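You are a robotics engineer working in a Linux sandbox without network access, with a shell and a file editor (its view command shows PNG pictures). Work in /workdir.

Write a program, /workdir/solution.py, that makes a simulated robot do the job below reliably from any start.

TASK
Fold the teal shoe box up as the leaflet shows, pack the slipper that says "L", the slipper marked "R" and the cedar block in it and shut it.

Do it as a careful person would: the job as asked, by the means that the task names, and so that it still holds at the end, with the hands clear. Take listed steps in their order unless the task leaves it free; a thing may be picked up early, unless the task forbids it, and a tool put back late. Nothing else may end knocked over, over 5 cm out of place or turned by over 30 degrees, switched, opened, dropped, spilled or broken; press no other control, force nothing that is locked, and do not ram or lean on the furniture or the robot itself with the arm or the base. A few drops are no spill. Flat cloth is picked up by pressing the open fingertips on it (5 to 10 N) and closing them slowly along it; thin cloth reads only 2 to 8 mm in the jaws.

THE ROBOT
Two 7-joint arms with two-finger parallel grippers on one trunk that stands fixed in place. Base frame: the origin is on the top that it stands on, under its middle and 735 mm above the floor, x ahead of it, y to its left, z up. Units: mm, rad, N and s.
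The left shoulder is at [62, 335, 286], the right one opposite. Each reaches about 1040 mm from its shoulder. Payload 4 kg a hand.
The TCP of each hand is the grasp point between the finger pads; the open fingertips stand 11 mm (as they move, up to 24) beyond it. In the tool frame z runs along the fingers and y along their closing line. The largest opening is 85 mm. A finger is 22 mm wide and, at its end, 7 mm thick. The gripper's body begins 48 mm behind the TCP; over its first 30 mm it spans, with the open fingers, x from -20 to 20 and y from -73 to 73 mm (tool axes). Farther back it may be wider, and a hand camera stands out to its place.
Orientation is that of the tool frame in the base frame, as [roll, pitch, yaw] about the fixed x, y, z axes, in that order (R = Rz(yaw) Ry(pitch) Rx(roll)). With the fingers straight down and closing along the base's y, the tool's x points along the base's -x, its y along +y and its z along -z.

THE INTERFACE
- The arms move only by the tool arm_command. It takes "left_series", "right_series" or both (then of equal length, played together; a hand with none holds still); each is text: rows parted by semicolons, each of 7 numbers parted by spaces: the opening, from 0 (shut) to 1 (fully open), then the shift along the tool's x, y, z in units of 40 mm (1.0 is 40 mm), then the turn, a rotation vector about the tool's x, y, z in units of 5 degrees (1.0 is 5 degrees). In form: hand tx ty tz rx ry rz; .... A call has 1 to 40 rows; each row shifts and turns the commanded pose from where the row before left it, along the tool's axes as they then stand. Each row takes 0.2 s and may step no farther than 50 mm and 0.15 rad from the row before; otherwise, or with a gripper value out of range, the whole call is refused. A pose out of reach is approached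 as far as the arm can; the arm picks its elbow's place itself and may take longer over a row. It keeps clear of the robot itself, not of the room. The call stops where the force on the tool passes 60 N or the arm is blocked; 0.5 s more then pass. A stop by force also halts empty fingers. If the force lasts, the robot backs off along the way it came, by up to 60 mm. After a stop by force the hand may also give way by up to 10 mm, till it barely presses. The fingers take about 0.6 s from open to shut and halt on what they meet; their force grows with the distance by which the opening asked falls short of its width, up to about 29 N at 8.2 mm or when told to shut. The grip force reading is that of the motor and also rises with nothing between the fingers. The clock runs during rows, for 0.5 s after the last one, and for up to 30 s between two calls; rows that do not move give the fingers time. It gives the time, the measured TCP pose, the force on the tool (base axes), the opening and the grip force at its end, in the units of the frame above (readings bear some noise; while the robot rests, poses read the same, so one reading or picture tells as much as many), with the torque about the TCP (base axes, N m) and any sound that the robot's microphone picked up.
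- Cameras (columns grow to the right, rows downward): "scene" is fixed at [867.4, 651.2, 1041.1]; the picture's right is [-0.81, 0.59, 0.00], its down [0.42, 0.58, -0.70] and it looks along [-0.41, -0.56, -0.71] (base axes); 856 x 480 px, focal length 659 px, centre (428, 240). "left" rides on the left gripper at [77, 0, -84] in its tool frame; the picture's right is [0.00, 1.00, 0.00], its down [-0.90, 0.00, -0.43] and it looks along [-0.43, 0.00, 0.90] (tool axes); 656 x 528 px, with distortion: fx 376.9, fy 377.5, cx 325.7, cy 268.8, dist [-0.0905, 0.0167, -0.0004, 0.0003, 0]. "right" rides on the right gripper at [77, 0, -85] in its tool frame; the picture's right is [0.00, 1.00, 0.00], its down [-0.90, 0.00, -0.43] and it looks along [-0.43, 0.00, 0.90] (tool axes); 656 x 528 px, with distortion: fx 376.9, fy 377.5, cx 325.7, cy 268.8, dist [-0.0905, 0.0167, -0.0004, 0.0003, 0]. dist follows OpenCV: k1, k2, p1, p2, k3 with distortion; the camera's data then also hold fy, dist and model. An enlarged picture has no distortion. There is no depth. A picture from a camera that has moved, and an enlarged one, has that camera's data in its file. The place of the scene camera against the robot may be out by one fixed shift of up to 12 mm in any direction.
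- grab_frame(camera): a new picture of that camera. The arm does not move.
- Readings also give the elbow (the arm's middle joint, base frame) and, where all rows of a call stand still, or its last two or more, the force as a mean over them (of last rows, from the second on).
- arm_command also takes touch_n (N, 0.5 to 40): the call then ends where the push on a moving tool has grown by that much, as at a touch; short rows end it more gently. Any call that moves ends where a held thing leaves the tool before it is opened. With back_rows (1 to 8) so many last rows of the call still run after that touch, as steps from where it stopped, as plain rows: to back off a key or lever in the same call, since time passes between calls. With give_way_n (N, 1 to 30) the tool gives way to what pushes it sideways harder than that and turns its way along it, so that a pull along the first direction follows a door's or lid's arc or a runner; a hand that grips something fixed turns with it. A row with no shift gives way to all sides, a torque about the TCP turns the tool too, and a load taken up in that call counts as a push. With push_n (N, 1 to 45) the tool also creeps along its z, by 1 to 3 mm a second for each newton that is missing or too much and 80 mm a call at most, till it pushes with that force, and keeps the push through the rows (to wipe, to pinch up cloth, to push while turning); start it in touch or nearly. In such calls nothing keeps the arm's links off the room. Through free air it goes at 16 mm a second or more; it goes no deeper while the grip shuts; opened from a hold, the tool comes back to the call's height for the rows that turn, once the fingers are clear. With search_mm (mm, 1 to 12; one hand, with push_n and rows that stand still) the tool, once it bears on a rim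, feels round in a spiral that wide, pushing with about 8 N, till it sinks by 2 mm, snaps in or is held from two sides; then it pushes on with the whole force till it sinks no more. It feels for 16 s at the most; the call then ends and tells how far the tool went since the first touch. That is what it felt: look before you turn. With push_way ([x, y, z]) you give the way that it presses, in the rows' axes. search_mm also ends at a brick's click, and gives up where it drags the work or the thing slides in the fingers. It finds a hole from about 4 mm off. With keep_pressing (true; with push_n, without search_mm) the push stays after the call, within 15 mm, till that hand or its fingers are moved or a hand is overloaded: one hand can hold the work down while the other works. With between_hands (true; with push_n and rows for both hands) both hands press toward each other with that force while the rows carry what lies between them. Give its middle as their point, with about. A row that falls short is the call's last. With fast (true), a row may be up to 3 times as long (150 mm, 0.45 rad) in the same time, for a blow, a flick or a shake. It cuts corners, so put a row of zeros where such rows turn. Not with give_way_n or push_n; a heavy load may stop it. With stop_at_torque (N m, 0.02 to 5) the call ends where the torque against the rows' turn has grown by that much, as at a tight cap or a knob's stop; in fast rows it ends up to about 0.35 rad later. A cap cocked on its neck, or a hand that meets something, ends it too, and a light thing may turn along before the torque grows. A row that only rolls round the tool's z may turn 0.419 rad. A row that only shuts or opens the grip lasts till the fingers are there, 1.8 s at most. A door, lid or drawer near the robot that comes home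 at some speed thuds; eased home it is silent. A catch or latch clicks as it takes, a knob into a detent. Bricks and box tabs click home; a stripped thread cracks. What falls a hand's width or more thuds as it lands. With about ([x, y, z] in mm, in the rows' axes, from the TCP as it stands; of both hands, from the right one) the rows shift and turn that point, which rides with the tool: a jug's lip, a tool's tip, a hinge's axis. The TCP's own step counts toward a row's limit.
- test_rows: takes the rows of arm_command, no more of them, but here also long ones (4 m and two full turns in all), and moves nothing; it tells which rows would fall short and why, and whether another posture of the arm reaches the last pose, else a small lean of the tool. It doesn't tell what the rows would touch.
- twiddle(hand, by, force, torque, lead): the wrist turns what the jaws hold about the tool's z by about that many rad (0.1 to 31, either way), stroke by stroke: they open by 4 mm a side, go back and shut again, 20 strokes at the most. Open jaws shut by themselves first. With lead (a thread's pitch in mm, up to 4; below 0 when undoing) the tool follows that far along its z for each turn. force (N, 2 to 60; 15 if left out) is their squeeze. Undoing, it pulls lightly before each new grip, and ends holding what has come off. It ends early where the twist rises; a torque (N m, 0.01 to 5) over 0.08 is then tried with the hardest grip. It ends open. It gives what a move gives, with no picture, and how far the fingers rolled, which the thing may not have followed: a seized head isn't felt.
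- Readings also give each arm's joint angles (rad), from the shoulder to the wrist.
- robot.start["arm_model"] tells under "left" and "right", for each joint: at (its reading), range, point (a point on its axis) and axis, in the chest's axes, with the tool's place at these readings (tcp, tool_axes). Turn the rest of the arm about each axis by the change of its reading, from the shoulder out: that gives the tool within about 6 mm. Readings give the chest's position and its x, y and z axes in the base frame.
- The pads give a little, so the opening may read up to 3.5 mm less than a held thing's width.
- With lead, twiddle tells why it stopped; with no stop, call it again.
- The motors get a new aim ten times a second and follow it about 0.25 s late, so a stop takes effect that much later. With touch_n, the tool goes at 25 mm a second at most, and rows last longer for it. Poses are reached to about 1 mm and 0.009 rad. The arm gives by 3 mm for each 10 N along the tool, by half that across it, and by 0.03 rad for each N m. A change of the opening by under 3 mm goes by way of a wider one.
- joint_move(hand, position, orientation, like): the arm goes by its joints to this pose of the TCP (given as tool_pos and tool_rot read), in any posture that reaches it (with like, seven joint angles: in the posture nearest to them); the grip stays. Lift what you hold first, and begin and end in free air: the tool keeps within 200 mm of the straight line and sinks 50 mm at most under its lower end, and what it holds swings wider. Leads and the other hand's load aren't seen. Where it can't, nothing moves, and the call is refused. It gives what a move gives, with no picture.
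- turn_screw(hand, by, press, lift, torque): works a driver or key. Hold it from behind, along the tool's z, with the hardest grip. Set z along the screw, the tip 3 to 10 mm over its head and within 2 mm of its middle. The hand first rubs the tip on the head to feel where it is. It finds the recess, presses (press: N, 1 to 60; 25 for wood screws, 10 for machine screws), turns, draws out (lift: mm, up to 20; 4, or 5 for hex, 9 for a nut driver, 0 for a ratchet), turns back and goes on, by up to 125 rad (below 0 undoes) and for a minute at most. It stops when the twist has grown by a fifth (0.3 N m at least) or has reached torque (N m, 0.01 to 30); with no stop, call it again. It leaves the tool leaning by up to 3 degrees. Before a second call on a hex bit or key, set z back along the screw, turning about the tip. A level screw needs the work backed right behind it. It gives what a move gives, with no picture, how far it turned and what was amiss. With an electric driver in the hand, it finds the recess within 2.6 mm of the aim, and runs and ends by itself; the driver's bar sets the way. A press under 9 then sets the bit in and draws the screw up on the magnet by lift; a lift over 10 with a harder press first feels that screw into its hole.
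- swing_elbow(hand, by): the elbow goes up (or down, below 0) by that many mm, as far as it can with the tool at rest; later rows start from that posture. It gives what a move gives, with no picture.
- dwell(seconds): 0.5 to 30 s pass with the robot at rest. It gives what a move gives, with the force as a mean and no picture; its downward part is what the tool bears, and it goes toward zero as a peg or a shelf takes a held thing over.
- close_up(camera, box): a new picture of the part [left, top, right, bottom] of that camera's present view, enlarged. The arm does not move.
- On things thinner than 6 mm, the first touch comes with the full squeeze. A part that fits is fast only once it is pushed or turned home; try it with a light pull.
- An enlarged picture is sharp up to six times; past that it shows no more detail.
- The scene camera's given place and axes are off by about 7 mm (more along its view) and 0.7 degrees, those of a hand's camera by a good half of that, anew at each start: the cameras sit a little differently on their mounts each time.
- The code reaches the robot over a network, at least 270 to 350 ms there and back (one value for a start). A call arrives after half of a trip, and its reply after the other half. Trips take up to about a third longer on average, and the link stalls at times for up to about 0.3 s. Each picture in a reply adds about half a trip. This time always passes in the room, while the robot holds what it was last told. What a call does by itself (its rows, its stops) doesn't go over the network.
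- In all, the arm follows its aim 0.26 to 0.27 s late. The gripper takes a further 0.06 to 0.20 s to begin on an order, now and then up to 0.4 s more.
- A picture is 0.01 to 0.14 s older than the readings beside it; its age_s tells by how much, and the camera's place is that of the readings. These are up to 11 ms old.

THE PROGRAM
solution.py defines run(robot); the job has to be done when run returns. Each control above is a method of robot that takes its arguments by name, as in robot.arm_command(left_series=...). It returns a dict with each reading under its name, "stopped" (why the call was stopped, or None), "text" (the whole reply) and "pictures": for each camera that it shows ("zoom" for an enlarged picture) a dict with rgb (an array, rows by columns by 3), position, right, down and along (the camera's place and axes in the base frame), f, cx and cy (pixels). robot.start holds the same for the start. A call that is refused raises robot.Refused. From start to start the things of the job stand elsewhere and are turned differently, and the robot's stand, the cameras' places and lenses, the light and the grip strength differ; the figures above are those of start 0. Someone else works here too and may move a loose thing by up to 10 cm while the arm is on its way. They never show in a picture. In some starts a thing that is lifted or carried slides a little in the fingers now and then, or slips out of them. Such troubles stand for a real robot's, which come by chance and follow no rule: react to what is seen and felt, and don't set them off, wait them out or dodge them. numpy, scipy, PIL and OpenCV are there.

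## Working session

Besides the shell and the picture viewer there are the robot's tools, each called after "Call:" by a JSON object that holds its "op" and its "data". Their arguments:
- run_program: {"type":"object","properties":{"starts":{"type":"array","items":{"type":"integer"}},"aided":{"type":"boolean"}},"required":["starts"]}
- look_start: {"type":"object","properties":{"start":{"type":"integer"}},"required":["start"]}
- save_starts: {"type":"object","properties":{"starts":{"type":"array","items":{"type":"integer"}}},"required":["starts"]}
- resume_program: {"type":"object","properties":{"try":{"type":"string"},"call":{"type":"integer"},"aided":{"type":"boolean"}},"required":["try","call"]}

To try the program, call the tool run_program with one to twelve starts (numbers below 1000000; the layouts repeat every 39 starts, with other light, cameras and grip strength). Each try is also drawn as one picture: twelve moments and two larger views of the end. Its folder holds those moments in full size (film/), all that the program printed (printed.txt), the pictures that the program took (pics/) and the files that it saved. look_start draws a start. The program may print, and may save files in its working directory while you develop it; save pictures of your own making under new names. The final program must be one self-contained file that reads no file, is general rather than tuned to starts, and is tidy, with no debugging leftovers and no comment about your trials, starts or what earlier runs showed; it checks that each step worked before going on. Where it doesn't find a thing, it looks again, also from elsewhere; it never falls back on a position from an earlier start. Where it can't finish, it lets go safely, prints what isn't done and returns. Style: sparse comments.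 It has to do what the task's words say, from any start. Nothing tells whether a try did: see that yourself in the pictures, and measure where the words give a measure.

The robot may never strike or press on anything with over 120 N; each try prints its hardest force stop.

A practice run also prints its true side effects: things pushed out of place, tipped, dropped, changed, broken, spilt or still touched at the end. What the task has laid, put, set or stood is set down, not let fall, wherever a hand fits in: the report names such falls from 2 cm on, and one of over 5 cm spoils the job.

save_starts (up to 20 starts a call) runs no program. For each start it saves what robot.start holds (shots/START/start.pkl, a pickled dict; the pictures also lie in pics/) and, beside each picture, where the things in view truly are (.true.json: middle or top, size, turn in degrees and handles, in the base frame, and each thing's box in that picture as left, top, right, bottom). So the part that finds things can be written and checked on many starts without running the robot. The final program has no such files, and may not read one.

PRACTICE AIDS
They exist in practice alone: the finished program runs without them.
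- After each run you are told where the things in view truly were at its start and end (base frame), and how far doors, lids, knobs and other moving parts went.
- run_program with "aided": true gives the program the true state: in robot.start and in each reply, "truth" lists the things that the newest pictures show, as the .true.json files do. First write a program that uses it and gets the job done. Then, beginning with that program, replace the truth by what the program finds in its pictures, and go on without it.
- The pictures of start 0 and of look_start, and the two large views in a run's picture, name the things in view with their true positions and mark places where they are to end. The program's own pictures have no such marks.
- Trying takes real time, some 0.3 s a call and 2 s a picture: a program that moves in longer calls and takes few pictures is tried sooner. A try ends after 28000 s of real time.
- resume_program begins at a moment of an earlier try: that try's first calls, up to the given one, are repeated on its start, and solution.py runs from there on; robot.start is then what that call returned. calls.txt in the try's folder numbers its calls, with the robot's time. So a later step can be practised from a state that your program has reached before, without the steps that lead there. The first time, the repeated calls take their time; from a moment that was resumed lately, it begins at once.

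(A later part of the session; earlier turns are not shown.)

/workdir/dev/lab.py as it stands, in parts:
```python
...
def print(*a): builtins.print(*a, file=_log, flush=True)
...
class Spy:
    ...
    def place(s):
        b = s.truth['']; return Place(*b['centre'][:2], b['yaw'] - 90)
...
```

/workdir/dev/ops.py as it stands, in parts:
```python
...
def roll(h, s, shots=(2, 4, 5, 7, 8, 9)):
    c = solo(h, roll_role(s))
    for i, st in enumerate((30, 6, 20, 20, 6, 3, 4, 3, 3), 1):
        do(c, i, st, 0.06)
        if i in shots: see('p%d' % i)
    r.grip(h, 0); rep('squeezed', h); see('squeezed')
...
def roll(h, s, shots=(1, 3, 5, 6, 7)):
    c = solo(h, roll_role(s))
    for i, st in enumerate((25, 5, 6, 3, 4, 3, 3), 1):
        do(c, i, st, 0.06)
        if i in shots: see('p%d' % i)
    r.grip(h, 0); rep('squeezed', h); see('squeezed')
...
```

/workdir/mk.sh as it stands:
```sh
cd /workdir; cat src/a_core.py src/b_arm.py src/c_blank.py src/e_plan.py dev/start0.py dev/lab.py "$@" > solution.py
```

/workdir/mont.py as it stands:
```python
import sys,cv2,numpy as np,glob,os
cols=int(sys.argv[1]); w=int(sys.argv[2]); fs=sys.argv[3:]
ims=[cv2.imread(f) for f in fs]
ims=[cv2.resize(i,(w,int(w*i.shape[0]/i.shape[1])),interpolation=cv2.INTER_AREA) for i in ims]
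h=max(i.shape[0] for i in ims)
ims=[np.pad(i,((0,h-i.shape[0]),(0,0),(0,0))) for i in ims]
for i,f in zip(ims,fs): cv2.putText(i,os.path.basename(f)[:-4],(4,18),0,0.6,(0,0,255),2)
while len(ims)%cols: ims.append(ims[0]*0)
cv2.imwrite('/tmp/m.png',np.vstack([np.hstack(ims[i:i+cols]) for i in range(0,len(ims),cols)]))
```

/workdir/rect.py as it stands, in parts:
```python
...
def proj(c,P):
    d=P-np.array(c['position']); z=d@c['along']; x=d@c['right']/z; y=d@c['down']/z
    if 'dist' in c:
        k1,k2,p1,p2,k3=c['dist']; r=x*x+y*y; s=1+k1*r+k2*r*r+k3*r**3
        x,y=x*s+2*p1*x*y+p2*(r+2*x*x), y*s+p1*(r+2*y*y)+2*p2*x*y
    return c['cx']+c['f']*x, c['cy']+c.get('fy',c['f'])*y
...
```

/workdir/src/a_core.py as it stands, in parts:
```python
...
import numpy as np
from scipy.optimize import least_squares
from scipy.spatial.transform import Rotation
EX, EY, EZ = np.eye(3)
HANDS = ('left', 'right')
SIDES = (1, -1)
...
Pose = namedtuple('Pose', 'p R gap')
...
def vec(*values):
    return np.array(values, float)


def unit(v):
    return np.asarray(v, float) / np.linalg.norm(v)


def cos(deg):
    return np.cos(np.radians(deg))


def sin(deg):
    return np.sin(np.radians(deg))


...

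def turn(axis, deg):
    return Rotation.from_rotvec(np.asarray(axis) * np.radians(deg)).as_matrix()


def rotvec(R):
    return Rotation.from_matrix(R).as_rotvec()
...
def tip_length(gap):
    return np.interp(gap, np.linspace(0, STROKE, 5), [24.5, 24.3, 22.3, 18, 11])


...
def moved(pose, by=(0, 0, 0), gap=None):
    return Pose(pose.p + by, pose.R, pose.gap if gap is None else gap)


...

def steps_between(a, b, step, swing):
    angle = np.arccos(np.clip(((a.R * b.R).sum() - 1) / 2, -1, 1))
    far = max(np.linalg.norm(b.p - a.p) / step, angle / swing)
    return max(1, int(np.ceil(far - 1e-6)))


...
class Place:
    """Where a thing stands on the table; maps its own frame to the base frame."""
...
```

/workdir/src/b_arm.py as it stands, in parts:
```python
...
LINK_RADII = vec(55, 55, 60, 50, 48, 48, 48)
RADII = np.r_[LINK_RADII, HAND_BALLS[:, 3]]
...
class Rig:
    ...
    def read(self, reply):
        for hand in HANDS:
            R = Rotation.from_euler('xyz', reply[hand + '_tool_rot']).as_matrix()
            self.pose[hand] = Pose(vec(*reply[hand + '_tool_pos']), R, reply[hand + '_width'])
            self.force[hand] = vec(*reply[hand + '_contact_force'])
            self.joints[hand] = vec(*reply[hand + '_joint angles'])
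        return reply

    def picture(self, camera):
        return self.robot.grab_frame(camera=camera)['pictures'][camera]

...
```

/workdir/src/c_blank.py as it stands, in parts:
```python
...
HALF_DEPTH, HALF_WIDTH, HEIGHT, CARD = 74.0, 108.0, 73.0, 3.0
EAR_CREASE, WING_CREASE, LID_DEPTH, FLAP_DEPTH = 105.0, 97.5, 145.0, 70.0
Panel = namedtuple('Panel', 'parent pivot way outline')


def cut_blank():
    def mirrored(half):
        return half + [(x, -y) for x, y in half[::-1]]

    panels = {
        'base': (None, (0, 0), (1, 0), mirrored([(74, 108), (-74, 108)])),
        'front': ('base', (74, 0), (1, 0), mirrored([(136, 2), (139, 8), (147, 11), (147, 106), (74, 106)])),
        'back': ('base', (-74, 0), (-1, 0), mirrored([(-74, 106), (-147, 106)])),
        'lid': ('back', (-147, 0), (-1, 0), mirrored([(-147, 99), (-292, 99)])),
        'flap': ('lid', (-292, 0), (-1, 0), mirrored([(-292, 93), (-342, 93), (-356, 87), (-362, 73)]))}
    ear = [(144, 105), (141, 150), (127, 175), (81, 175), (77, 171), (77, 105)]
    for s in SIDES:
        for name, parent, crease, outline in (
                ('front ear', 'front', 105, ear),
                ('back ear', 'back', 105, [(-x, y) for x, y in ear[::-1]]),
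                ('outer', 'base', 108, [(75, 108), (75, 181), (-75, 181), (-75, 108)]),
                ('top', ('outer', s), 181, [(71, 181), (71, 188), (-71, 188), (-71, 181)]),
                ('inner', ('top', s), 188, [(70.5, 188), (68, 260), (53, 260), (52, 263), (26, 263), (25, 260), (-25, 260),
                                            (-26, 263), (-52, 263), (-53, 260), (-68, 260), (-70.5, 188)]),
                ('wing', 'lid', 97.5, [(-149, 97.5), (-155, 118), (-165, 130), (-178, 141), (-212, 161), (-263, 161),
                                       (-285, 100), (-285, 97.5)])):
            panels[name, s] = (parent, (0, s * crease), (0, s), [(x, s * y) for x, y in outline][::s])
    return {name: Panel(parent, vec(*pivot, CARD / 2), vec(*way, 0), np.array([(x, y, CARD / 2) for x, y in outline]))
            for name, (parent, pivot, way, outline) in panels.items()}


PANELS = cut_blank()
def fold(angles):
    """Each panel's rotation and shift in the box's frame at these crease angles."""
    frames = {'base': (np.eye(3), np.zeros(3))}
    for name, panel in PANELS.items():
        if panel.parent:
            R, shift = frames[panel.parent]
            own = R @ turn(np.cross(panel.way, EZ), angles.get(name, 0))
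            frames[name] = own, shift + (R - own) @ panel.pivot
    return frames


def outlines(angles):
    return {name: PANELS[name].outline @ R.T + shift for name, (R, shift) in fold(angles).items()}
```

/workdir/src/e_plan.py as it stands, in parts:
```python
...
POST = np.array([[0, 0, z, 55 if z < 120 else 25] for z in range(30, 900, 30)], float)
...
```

View /tmp/m.png

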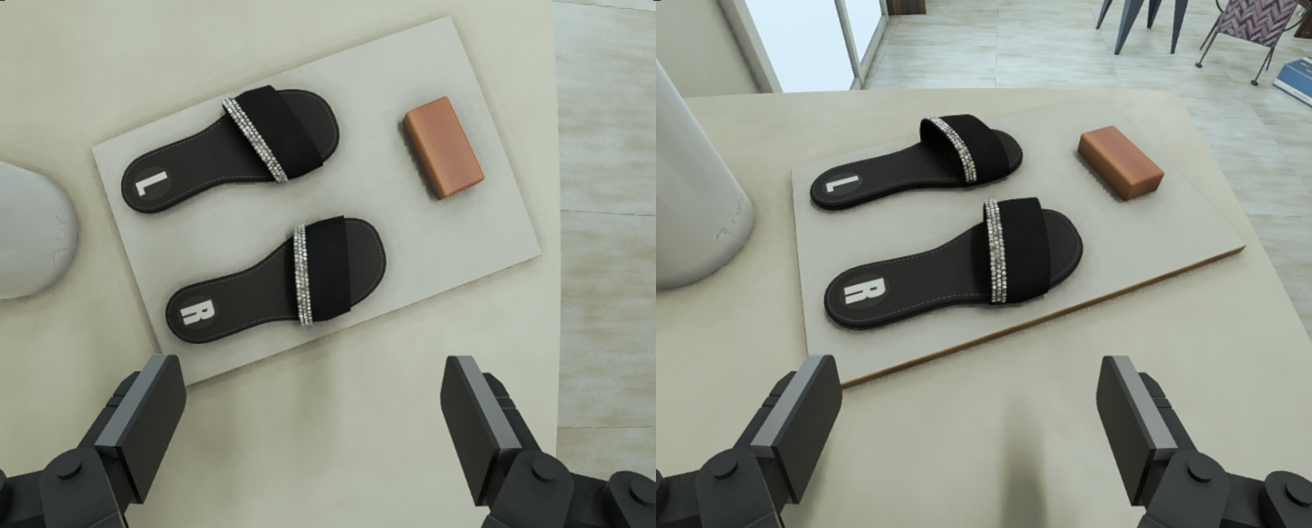

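```bash
cd /workdir && cat > /tmp/sl.py <<'E'
import pickle,cv2,numpy as np,json,sys
sys.path.insert(0,'/workdir')
from rect import proj
T=[t for t in json.load(open('shots/14/pics/000_left.true.json'))['things']+json.load(open('shots/14/pics/000_scene.true.json'))['things'] if t['name']=='slipper']
T=list({tuple(t['centre']):t for t in T}.values()); print(T)
ims=[]
for i in (0,1):
  p=pickle.load(open(f'runs/035_start14/p{i}.pkl','rb'))
  if isinstance(p,tuple): p=p[0]
  print(p['position'])
  row=[]
  for t in T:
    k=3.5; ys,xs=np.meshgrid(np.arange(55,-55,-1/k),np.arange(-100,100,1/k),indexing='ij'); a=np.radians(t['yaw']); c=t['centre']
    P=np.stack([c[0]+xs*np.cos(a)-ys*np.sin(a),c[1]+xs*np.sin(a)+ys*np.cos(a),xs*0+13],-1)
    u,v=proj(p,P); o=cv2.remap(np.ascontiguousarray(p['rgb'][:,:,::-1]),np.float32(u-.5),np.float32(v-.5),cv2.INTER_CUBIC)
    for x in range(-100,100,10):
        for y in range(-50,60,10): cv2.circle(o,(int((x+100)*k),int((55-y)*k)),2 if x%50==0 and y%50==0 else 0,(0,0,255),-1)
    row.append(o)
  ims.append(np.hstack(row))
m=np.vstack(ims); e=cv2.imread('runs/043_start14/v07_end.png'); e=cv2.resize(e,(500,m.shape[0]*500//770)); e=np.pad(e,((0,m.shape[0]-e.shape[0]),(0,0),(0,0)))
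cv2.imwrite('/tmp/m.png',np.hstack([m,e]))
print(json.load(open('runs/043_start14/pics/308_zoom.json')), cv2.imread('runs/043_start14/pics/308_zoom.png').shape)
E
python3 /tmp/sl.py
```

```text
[{'name': 'slipper', 'centre': [218.0, 381.0, 25.0], 'size': [152.0, 64.0, 34.0], 'yaw': 21.0, 'tilt': 0, 'foot_top_z': [8.0, 42.0], 'box': [450, 151, 492, 176]}, {'name': 'slipper', 'centre': [250.0, 293.0, 25.0], 'size': [152.0, 64.0, 34.0], 'yaw': 18.0, 'tilt': 0, 'foot_top_z': [8.0, 42.0], 'box': [457, 178, 484, 203]}]
[279.8 299.  258.5]
[259.9 164.5 183.9]
{'position': [697.0, -350.6, 871.7], 'right': [0.7708, 0.6371, 0.0], 'down': [0.5159, -0.6241, -0.5868], 'along': [-0.3738, 0.4523, -0.8098], 'f': 1177.0, 'cx': 535.4, 'cy': 141.5, 'age_s': 0.037} (480, 856, 3)
```

View /tmp/m.png

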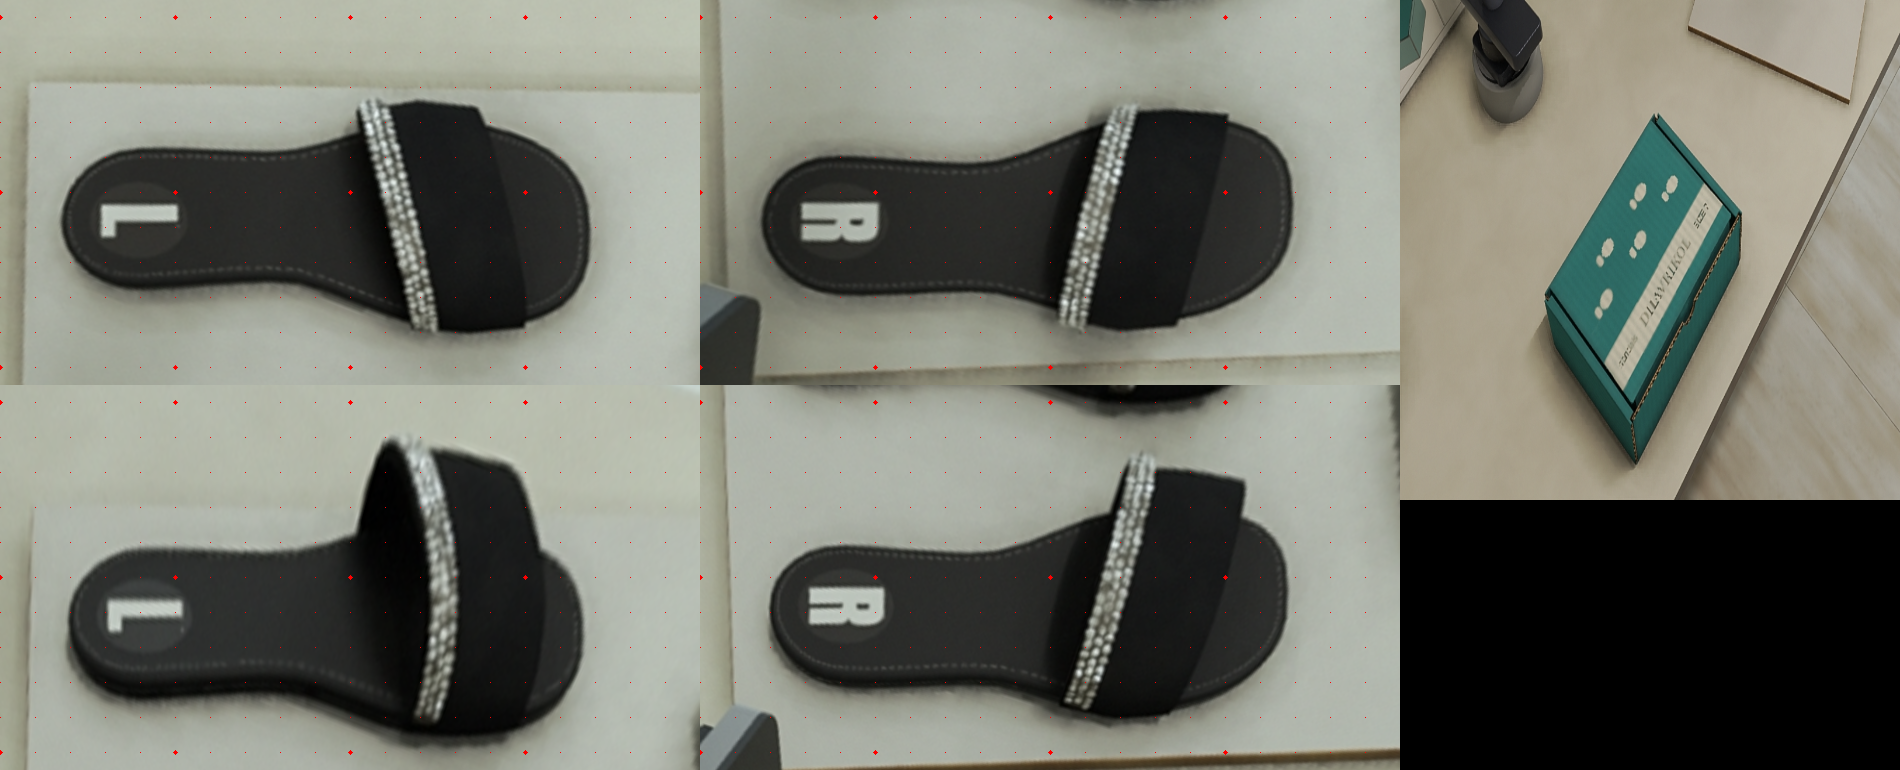

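```bash
cd /workdir && python3 - <<'E'
import json
d=json.load(open('shots/0/pics/000_scene.true.json')); print([k for k in d])
for t in d['things']:
    if any(k in t['name'] for k in ('lid','inside','left inner','left wall top')) and 'wing' not in t['name']: print(t)
for c in ('scene','left'):
  for t in json.load(open(f'shots/36/pics/000_{c}.true.json'))['things']:
    if 'teal shoe box ' not in t['name']: print(c,t)
E
python3 mont.py 2 850 shots/36/pics/000_scene.png shots/36/pics/000_left.png; cat dev/start0.py | cut -c1-300
```

```text
['time_s', 'things']
{'name': 'teal shoe box inside', 'top': [359.0, -276.0, 3.0], 'size': [172.0, 121.0], 'yaw': 98.0}
{'name': 'teal shoe box left wall top', 'centre': [390.0, -458.0, 2.0], 'moves': 'turns', 'axis': [-0.99, -0.15, 0.0], 'pivot': [389.0, -454.0, 2.0], 'now': 0.0, 'shut_open': [90.0, 0.0], 'box': [285, 175, 335, 204]}
{'name': 'teal shoe box left inner wall', 'centre': [395.0, -497.0, 2.0], 'handles': [[399.0, -525.0, 2.0]], 'moves': 'turns', 'axis': [-0.99, -0.15, 0.0], 'pivot': [390.0, -461.0, 2.0], 'now': 0.0, 'shut_open': [90.0, 0.0], 'box': [268, 162, 333, 203]}
scene {'name': 'teal shoe box', 'centre': [154.0, 124.0, 2.0], 'size': [216.0, 148.0, 3.0], 'yaw': -80.0, 'tilt': 0, 'foot_top_z': [0.0, 3.0], 'box': [283, 249, 374, 294]}
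scene {'name': 'slipper', 'centre': [285.0, -304.0, 25.0], 'size': [152.0, 64.0, 34.0], 'yaw': -80.0, 'tilt': 0, 'foot_top_z': [8.0, 42.0], 'box': [449, 294, 502, 319]}
scene {'name': 'slipper', 'centre': [193.0, -318.0, 25.0], 'size': [152.0, 64.0, 34.0], 'yaw': -83.0, 'tilt': 0, 'foot_top_z': [8.0, 42.0], 'box': [445, 313, 486, 338]}
scene {'name': 'cedar block', 'centre': [259.0, -445.0, 17.0], 'size': [60.0, 30.0, 17.0], 'yaw': -167.0, 'tilt': 0, 'foot_top_z': [8.0, 25.0], 'box': [503, 321, 524, 342]}
scene {'name': 'box leaflet', 'centre': [636.0, 53.0, 133.0], 'size': [420.0, 193.0, 265.0], 'yaw': -93.0, 'tilt': 0, 'foot_top_z': [0.0, 265.0], 'box': [390, 122, 524, 253]}
scene {'name': 'white work board', 'centre': [246.0, -356.0, 4.0], 'size': [180.0, 270.0, 8.0], 'yaw': -171.0, 'tilt': 0, 'foot_top_z': [0.0, 8.0], 'box': [444, 289, 545, 363]}
left {'name': 'teal shoe box', 'centre': [154.0, 124.0, 2.0], 'size': [216.0, 148.0, 3.0], 'yaw': -80.0, 'tilt': 0, 'foot_top_z': [0.0, 3.0]}
left {'name': 'slipper', 'centre': [285.0, -304.0, 25.0], 'size': [152.0, 64.0, 34.0], 'yaw': -80.0, 'tilt': 0, 'foot_top_z': [8.0, 42.0], 'box': [-9, -8, 121, 35]}
left {'name': 'slipper', 'centre': [193.0, -318.0, 25.0], 'size': [152.0, 64.0, 34.0], 'yaw': -83.0, 'tilt': 0, 'foot_top_z': [8.0, 42.0]}
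left {'name': 'cedar block', 'centre': [259.0, -445.0, 17.0], 'size': [60.0, 30.0, 17.0], 'yaw': -167.0, 'tilt': 0, 'foot_top_z': [8.0, 25.0]}
left {'name': 'box leaflet', 'centre': [636.0, 53.0, 133.0], 'size': [420.0, 193.0, 265.0], 'yaw': -93.0, 'tilt': 0, 'foot_top_z': [0.0, 265.0], 'box': [208, 257, 670, 550]}
left {'name': 'white work board', 'centre': [246.0, -356.0, 4.0], 'size': [180.0, 270.0, 8.0], 'yaw': -171.0, 'tilt': 0, 'foot_top_z': [0.0, 8.0], 'box': [-11, -11, 176, 61]}
START0 = {'arm_model': {'left': {'at': [0.43005, 0.20787, -0.29531, 1.55107, 0.06109, 1.39155, 2.41135], 'range': [[-3.05433, 3.05433], [-2.19911, 2.19911], [-3.05433, 3.05433], [0.03491, 2.53073], [-3.05433, 3.05433], [-2.04204, 2.04204], [-3.05433, 3.05433]], 'point': [[60.0, 330.0, -128.3], [62.2
```

View /tmp/m.png

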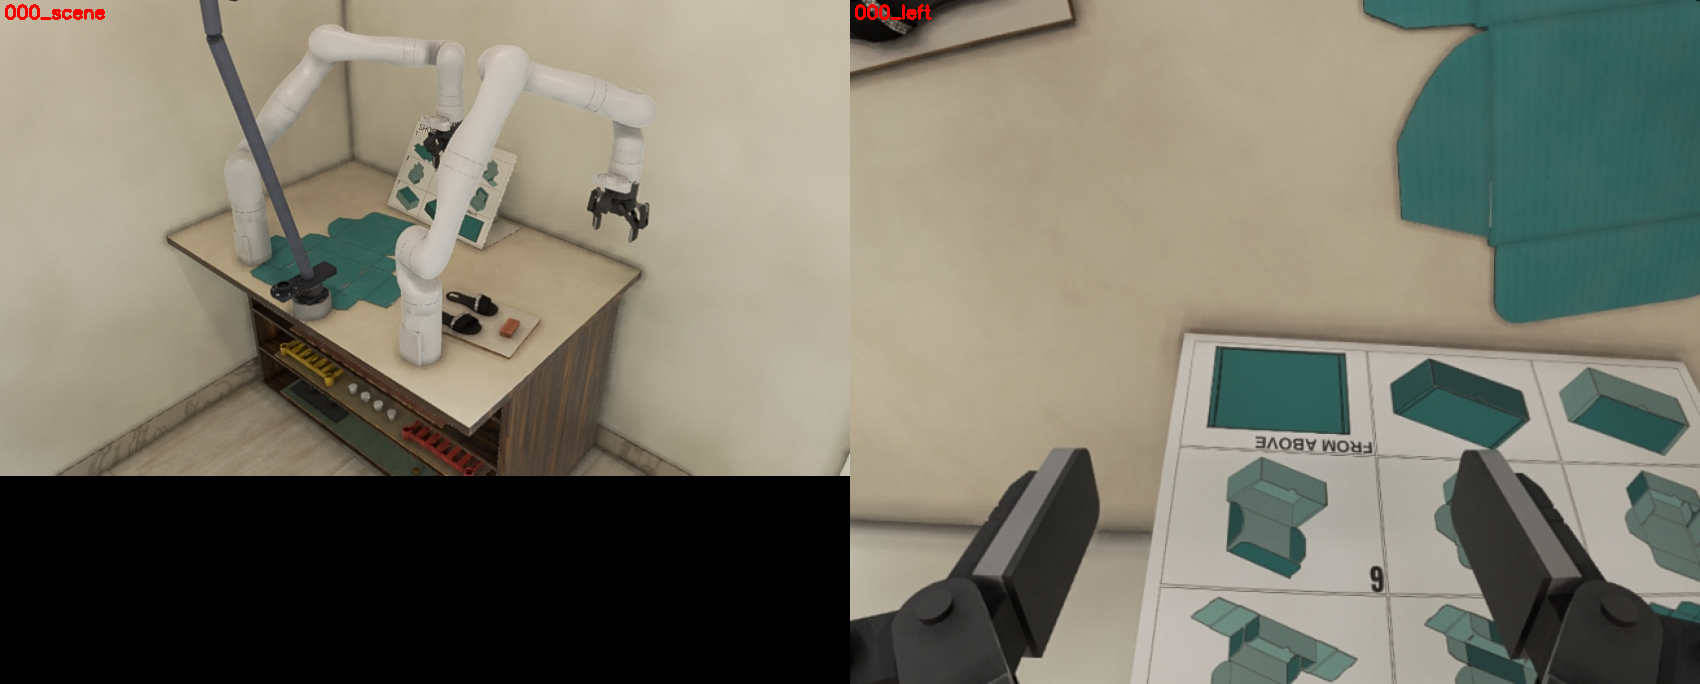

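```bash
cd /workdir && python3 - <<'E'
s=open('src/a_core.py').read()
s=s.replace('from scipy.optimize','from scipy.ndimage import map_coordinates\nfrom scipy.optimize')
s=s.replace('''def turn(axis, deg):
    return Rotation.from_rotvec(np.asarray(axis) * np.radians(deg)).as_matrix()
''','''def turn(axis, deg):
    x, y, z = axis
    cross = np.array([[0, -z, y], [z, 0, -x], [-y, x, 0]])
    return np.eye(3) + sin(deg) * cross + (1 - cos(deg)) * (cross @ cross)
''')
s=s.replace('''def steps_between(''','''def drawn_back(pose, by, gap=None):
    return moved(pose, -by * pose.R[:, 2], gap)


def swung(pose, pivot, deg):
    R = turn(EY, deg)
    return Pose(pivot + R @ (pose.p - pivot), R @ pose.R, pose.gap)


def steps_between(''')
open('src/a_core.py','w').write(s)
s=open('src/c_blank.py').read()
s=s.replace("Panel = namedtuple('Panel', 'parent pivot way outline')","Panel = namedtuple('Panel', 'parent pivot axis outline')")
s=s.replace("vec(*way, 0), np.array([(x, y, CARD / 2) for x, y in outline]))","np.cross(vec(*way, 0), EZ), at_height(outline, CARD / 2))")
s=s.replace("turn(np.cross(panel.way, EZ), angles","turn(panel.axis, angles")
s=s.replace('''def cut_blank():
    def mirrored(half):
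        return half + [(x, -y) for x, y in half[::-1]]

''','''def mirrored(half):
    return half + [(x, -y) for x, y in half[::-1]]


def at_height(outline, z):
    return np.array([(x, y, z) for x, y in outline], float)


def cut_blank():
''')
s=s.replace('''def outlines(angles):
    return {name: PANELS[name].outline @ R.T + shift for name, (R, shift) in fold(angles).items()}
''','''def outlines(angles):
    return [PANELS[name].outline @ R.T + shift for name, (R, shift) in fold(angles).items()]


def edge_weights(faces, spacing):
    """The matrix that turns the faces' corners into points along their edges, and the face of each point."""
    rows, owners, first = [], [], 0
    corners = np.eye(sum(map(len, faces)))
    for k, face in enumerate(faces):
        for i, j in enumerate(np.roll(range(len(face)), -1)):
            n = int(np.linalg.norm(face[j] - face[i]) / spacing) + 1
            t = (np.arange(n)[:, None] + 0.5) / n
            rows.append((1 - t) * corners[first + i] + t * corners[first + j])
            owners += [k] * n
        first += len(face)
    return np.vstack(rows), np.array(owners)


def scatter(faces):
    """Points on the edges of the faces and within them."""
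    weights, owners = edge_weights(faces, 35)
    edge = weights @ np.vstack(faces)
    middles = np.array([face.mean(0) for face in faces])
    return np.vstack([*faces, edge, (edge + middles[owners])[::3] / 2, middles])


def slipper_faces():
    sole = mirrored([(76, 5), (74, 14), (69, 22), (58, 28), (40, 30), (15, 28), (2, 23), (-10, 19), (-55, 20),
                     (-66, 17), (-73, 10), (-76, 3)])
    arch = [(32, 0.2), (31, 0.55), (20, 0.88), (0, 1), (-20, 0.88), (-31, 0.55), (-32, 0.2)]
    strap = [np.array([(20, y, 33 * z), (51, y, 25 * z), (51, v, 25 * w), (20, v, 33 * w)])
             for (y, z), (v, w) in zip(arch, arch[1:])]
    return [at_height(sole, 5)] + strap


def block_faces():
    low, high = (at_height(mirrored([(30, 15), (-30, 15)]), z) for z in (1, 16))
    return [high] + [np.array([low[i - 1], low[i], high[i], high[i - 1]]) for i in range(4)]


Shape = namedtuple('Shape', 'colour faces')
BLANK, SLIPPER, BLOCK = Shape('teal', outlines({})), Shape('black', slipper_faces()), Shape('cedar', block_faces())
''')
open('src/c_blank.py','w').write(s)
E
cat > src/d_see.py <<'E'
# ---------------------------------------------------------------- seeing

SPHERE = np.array([unit(v) for v in itertools.product((-1, 0, 1), repeat=3) if any(v)])
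BRIDGED = {'teal': 7, 'black': 13, 'cedar': 4}
MOUNT_ERROR = vec(5, 5, 5, 0.5, 0.5, 0.5)


def paint(shape, polygons):
    mask = np.zeros(shape, np.uint8)
    for polygon in polygons:
        cv2.fillPoly(mask, [np.int32(np.clip(polygon, -5000, 5000) * 8)], 1, shift=3)
    return mask


def disc(pixels):
    size = 2 * int(pixels / 2) + 1
    return cv2.getStructuringElement(cv2.MORPH_ELLIPSE, (size, size))


class View:
    """One picture: its camera, its colour masks, and the pixels that the robot leaves open."""

    def __init__(self, picture, error, blockers, target):
        self.error = error
        self.origin = vec(*picture['position'])
        self.axes = np.array([picture[axis] for axis in ('right', 'down', 'along')]).T
        self.focal = vec(picture['f'], picture.get('fy', picture['f']))
        self.centre = vec(picture['cx'], picture['cy']) - 0.5
        self.grain = np.linalg.norm(target - self.origin) / self.focal[0]
        rgb = np.float32(picture['rgb'])
        if picture.get('dist') is not None:
            lens = np.vstack([np.c_[np.diag(self.focal), self.centre], EZ])
            rgb = cv2.undistort(rgb, lens, vec(*picture['dist']))
        rgb = cv2.GaussianBlur(rgb, (0, 0), 0.8) + 8
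        plain = rgb[::4, ::4][rgb[::4, ::4, 1] <= max(1.2, (rgb[..., 1] / rgb[..., 0])[::4, ::4].min() + 0.01) * rgb[::4, ::4, 0]]
        rgb /= np.median(plain[plain[:, 1] >= np.percentile(plain[:, 1], 60)], axis=0)
        self.light = rgb.max(2)
        green, blue = np.log(rgb[..., 1] / rgb[..., 0]), np.log(rgb[..., 2] / rgb[..., 0])
        masks = {'teal': (green > 0.22) & (blue < green + 0.35),
                 'black': (self.light < 0.42) & (np.abs(green) < 0.22),
                 'cedar': (green < -0.22) & (blue > 2.3 * green)}
        self.masks = {colour: self.bridge(np.uint8(mask), colour) for colour, mask in masks.items()}
        hulls = [cv2.convexHull(np.float32(self.pixels(cloud)))[:, 0] for cloud in blockers
                 if ((cloud - self.origin) @ self.axes[:, 2]).max() > 10]
        self.open = 1 - paint(self.light.shape, hulls)
        self.fields = {}

    def bridge(self, mask, colour):
        return cv2.morphologyEx(mask, cv2.MORPH_CLOSE, disc(BRIDGED[colour] / self.grain))

    def pixels(self, points):
        local = ((points - self.origin) @ self.axes - self.error[:3])
        local = local + np.cross(local, np.radians(self.error[3:]))
        return local[..., :2] / np.maximum(local[..., 2:], 5) * self.focal + self.centre

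    def sample(self, image, points, outside=0.0):
        return map_coordinates(image, np.moveaxis(self.pixels(points), -1, 0)[::-1], float, order=1, cval=outside)

    def draw(self, faces):
        corners = self.pixels(np.vstack(faces))
        return paint(self.light.shape, np.split(corners, np.cumsum([len(face) for face in faces[:-1]])))

    def evidence(self, colour):
        return (2 * np.float32(self.masks[colour]) - 1) * self.open

    def support(self, colour, faces):
        """The area (mm²) of the faces that shows their colour, less the area that shows another."""
        seen = self.draw(faces) & self.open
        return (2 * cv2.countNonZero(seen & self.masks[colour]) - cv2.countNonZero(seen)) * self.grain ** 2

    def rim(self, colour, faces, weights, owners):
        """Of the points along the edges, those on the visible silhouette, each with its step to the visible side."""
        points = weights @ np.vstack(faces)
        normals = np.array([unit(np.cross(face, np.roll(face, -1, 0)).sum(0)) for face in faces])[owners]
        rays = self.origin - points
        facing = (normals * rays).sum(1) / np.linalg.norm(rays, axis=1)
        inner = cv2.erode(self.bridge(self.draw(faces), colour), disc(5))
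        keep = (self.sample(self.open & (1 - inner), points) > 0.99) & (np.abs(facing) > 0.12)
        return weights[keep], (normals * np.sign(facing)[:, None] * CARD / 2)[keep]

    def offsets(self, colour, points):
        """How far (mm) each point lies outside the patches of that colour."""
        if colour not in self.fields:
            mask = self.masks[colour]
            field = cv2.distanceTransform(1 - mask, cv2.DIST_L2, 5) - cv2.distanceTransform(mask, cv2.DIST_L2, 5)
            self.fields[colour] = cv2.GaussianBlur(np.clip(field - 0.5 * np.sign(field), -999, 999), (0, 0), 1)
        at = self.pixels(points).T[::-1]
        return map_coordinates(self.fields[colour], at, float, order=1, mode='nearest') * self.grain


def support(views, colour, faces):
    return sum(view.support(colour, faces) for view in views)


def fit(views, colour, model, guess, spread, reaches=(8, 4, 2)):
    """Adjusts the model's values till its silhouette lies on the colour's edges; also gives the share that does."""
    weights, owners = edge_weights(model(guess), 7)
    change = np.zeros(len(guess))

    def offsets(change):
        corners = np.vstack(model(guess + spread * change))
        return np.concatenate([view.offsets(colour, picks @ corners + steps) for view, (picks, steps) in zip(views, rims)])

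    def misfit(change, reach):
        off = offsets(change)
        return np.r_[0.3 * off / np.hypot(1, off / reach), change]

    for reach in reaches:
        faces = model(guess + spread * change)
        rims = [view.rim(colour, faces, weights, owners) for view in views]
        change = least_squares(misfit, change, args=(reach,), max_nfev=12, ftol=1e-3).x
    off = offsets(change)
    return guess + spread * change, (np.abs(off) < 3).sum() / max(len(off), 15)


def spot(views, shape, count, grid, middle=(300, 0), size=(450, 900)):
    """Rough places of flat things of that shape, found in the views as laid onto the table."""
    xs, ys = (np.arange(m - s, m + s, grid) for m, s in zip(middle, size))
    table = np.stack(np.broadcast_arrays(xs[None], ys[:, None], np.vstack(shape.faces)[:, 2].mean()), -1)
    votes = sum(view.sample(view.evidence(shape.colour), table) for view in views)
    ground = np.float32(votes / np.maximum(1, sum(view.sample(view.open, table) for view in views)))
    half = int((np.linalg.norm(np.vstack(shape.faces), axis=1).max() + 20) / grid)
    ground = np.pad(ground, half)
    angles, scores = np.arange(-180, 180, 6), []
    for angle in angles:
        inside = paint((2 * half + 1,) * 2, [face[:, :2] / grid + half for face in Place(0, 0, angle)(shape.faces)])
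        around = cv2.dilate(inside, disc(32 / grid)) - inside
        template = np.float32(inside / inside.sum() - around / around.sum()) / 2
        scores.append(cv2.matchTemplate(ground, template, cv2.TM_CCORR))
    best, which, found = np.max(scores, 0), np.argmax(scores, 0), []
    for _ in range(count):
        row, column = np.unravel_index(best.argmax(), best.shape)
        found.append((best[row, column], Place(xs[column], ys[row], angles[which[row, column]])))
        cv2.circle(best, (int(column), int(row)), int(55 / grid), -1, -1)
    return found


class Eyes:
    """Takes views, with each camera's mount error as far as it is known."""

    def __init__(self, rig):
        self.rig = rig
        self.errors = {camera: np.zeros(6) for camera in HANDS + ('scene',)}
        self.scene = self.view('scene', vec(300, 0, 0))

    def blockers(self, camera):
        balls, clouds = [POST, COLUMNS], []
        for hand, pose in self.rig.pose.items():
            arm = np.c_[self.rig.balls(hand), RADII]
            balls += [arm[:len(LINK_RADII)] if hand == camera else arm, [(arm[0] + [*self.rig.arm[hand].shoulder, 60]) / 2]]
            gap, tip = pose.gap / 2, tip_length(pose.gap)
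            finger = [(x * s, y, z) for s in SIDES for x, ys, z in (
                (14, (gap - 3, gap + 15), tip + 2), (23, (gap - 3, gap + 34), tip - 42), (24, (0, 80), -55)) for y in ys]
            clouds += [pose.p + (finger * vec(1, s, 1)) @ pose.R.T for s in SIDES]
        return clouds + [ball[:3] + (ball[3] + 14) * SPHERE for ball in np.vstack(balls)]

    def view(self, camera, target):
        picture = self.rig.robot.grab_frame(camera=camera)['pictures'][camera]
        return View(picture, self.errors[camera], self.blockers(camera), target)

    def close_up(self, target, radius):
        rim = self.scene.pixels(target + radius * SPHERE)
        size = vec(*self.scene.light.shape[::-1])
        low = np.clip(rim.min(0), 0, size - 100)
        box = [int(v) for v in (*low, *np.clip(rim.max(0), low + 100, size))]
        picture = self.rig.robot.close_up(camera='scene', box=box)['pictures']['zoom']
        return View(picture, self.errors['scene'], self.blockers('scene'), target)

    def calibrate(self, views, place):
        """Finds the mount errors together with the place of the flat blank."""
        def model(values):
            for error, value in zip(self.errors.values(), values[3:].reshape(-1, 6)):
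                error[:] = value
            return Place(*values[:3])(BLANK.faces)

        guess = np.r_[place.c[:2], place.angle, np.zeros(18)]
        spread = np.r_[30, 30, 10, MOUNT_ERROR, MOUNT_ERROR, 2 * MOUNT_ERROR]
        values, share = fit(views, 'teal', model, guess, spread, (30, 15, 6, 3, 2))
        return Place(*values[:3]), share


E
```

```text
(no output)
```

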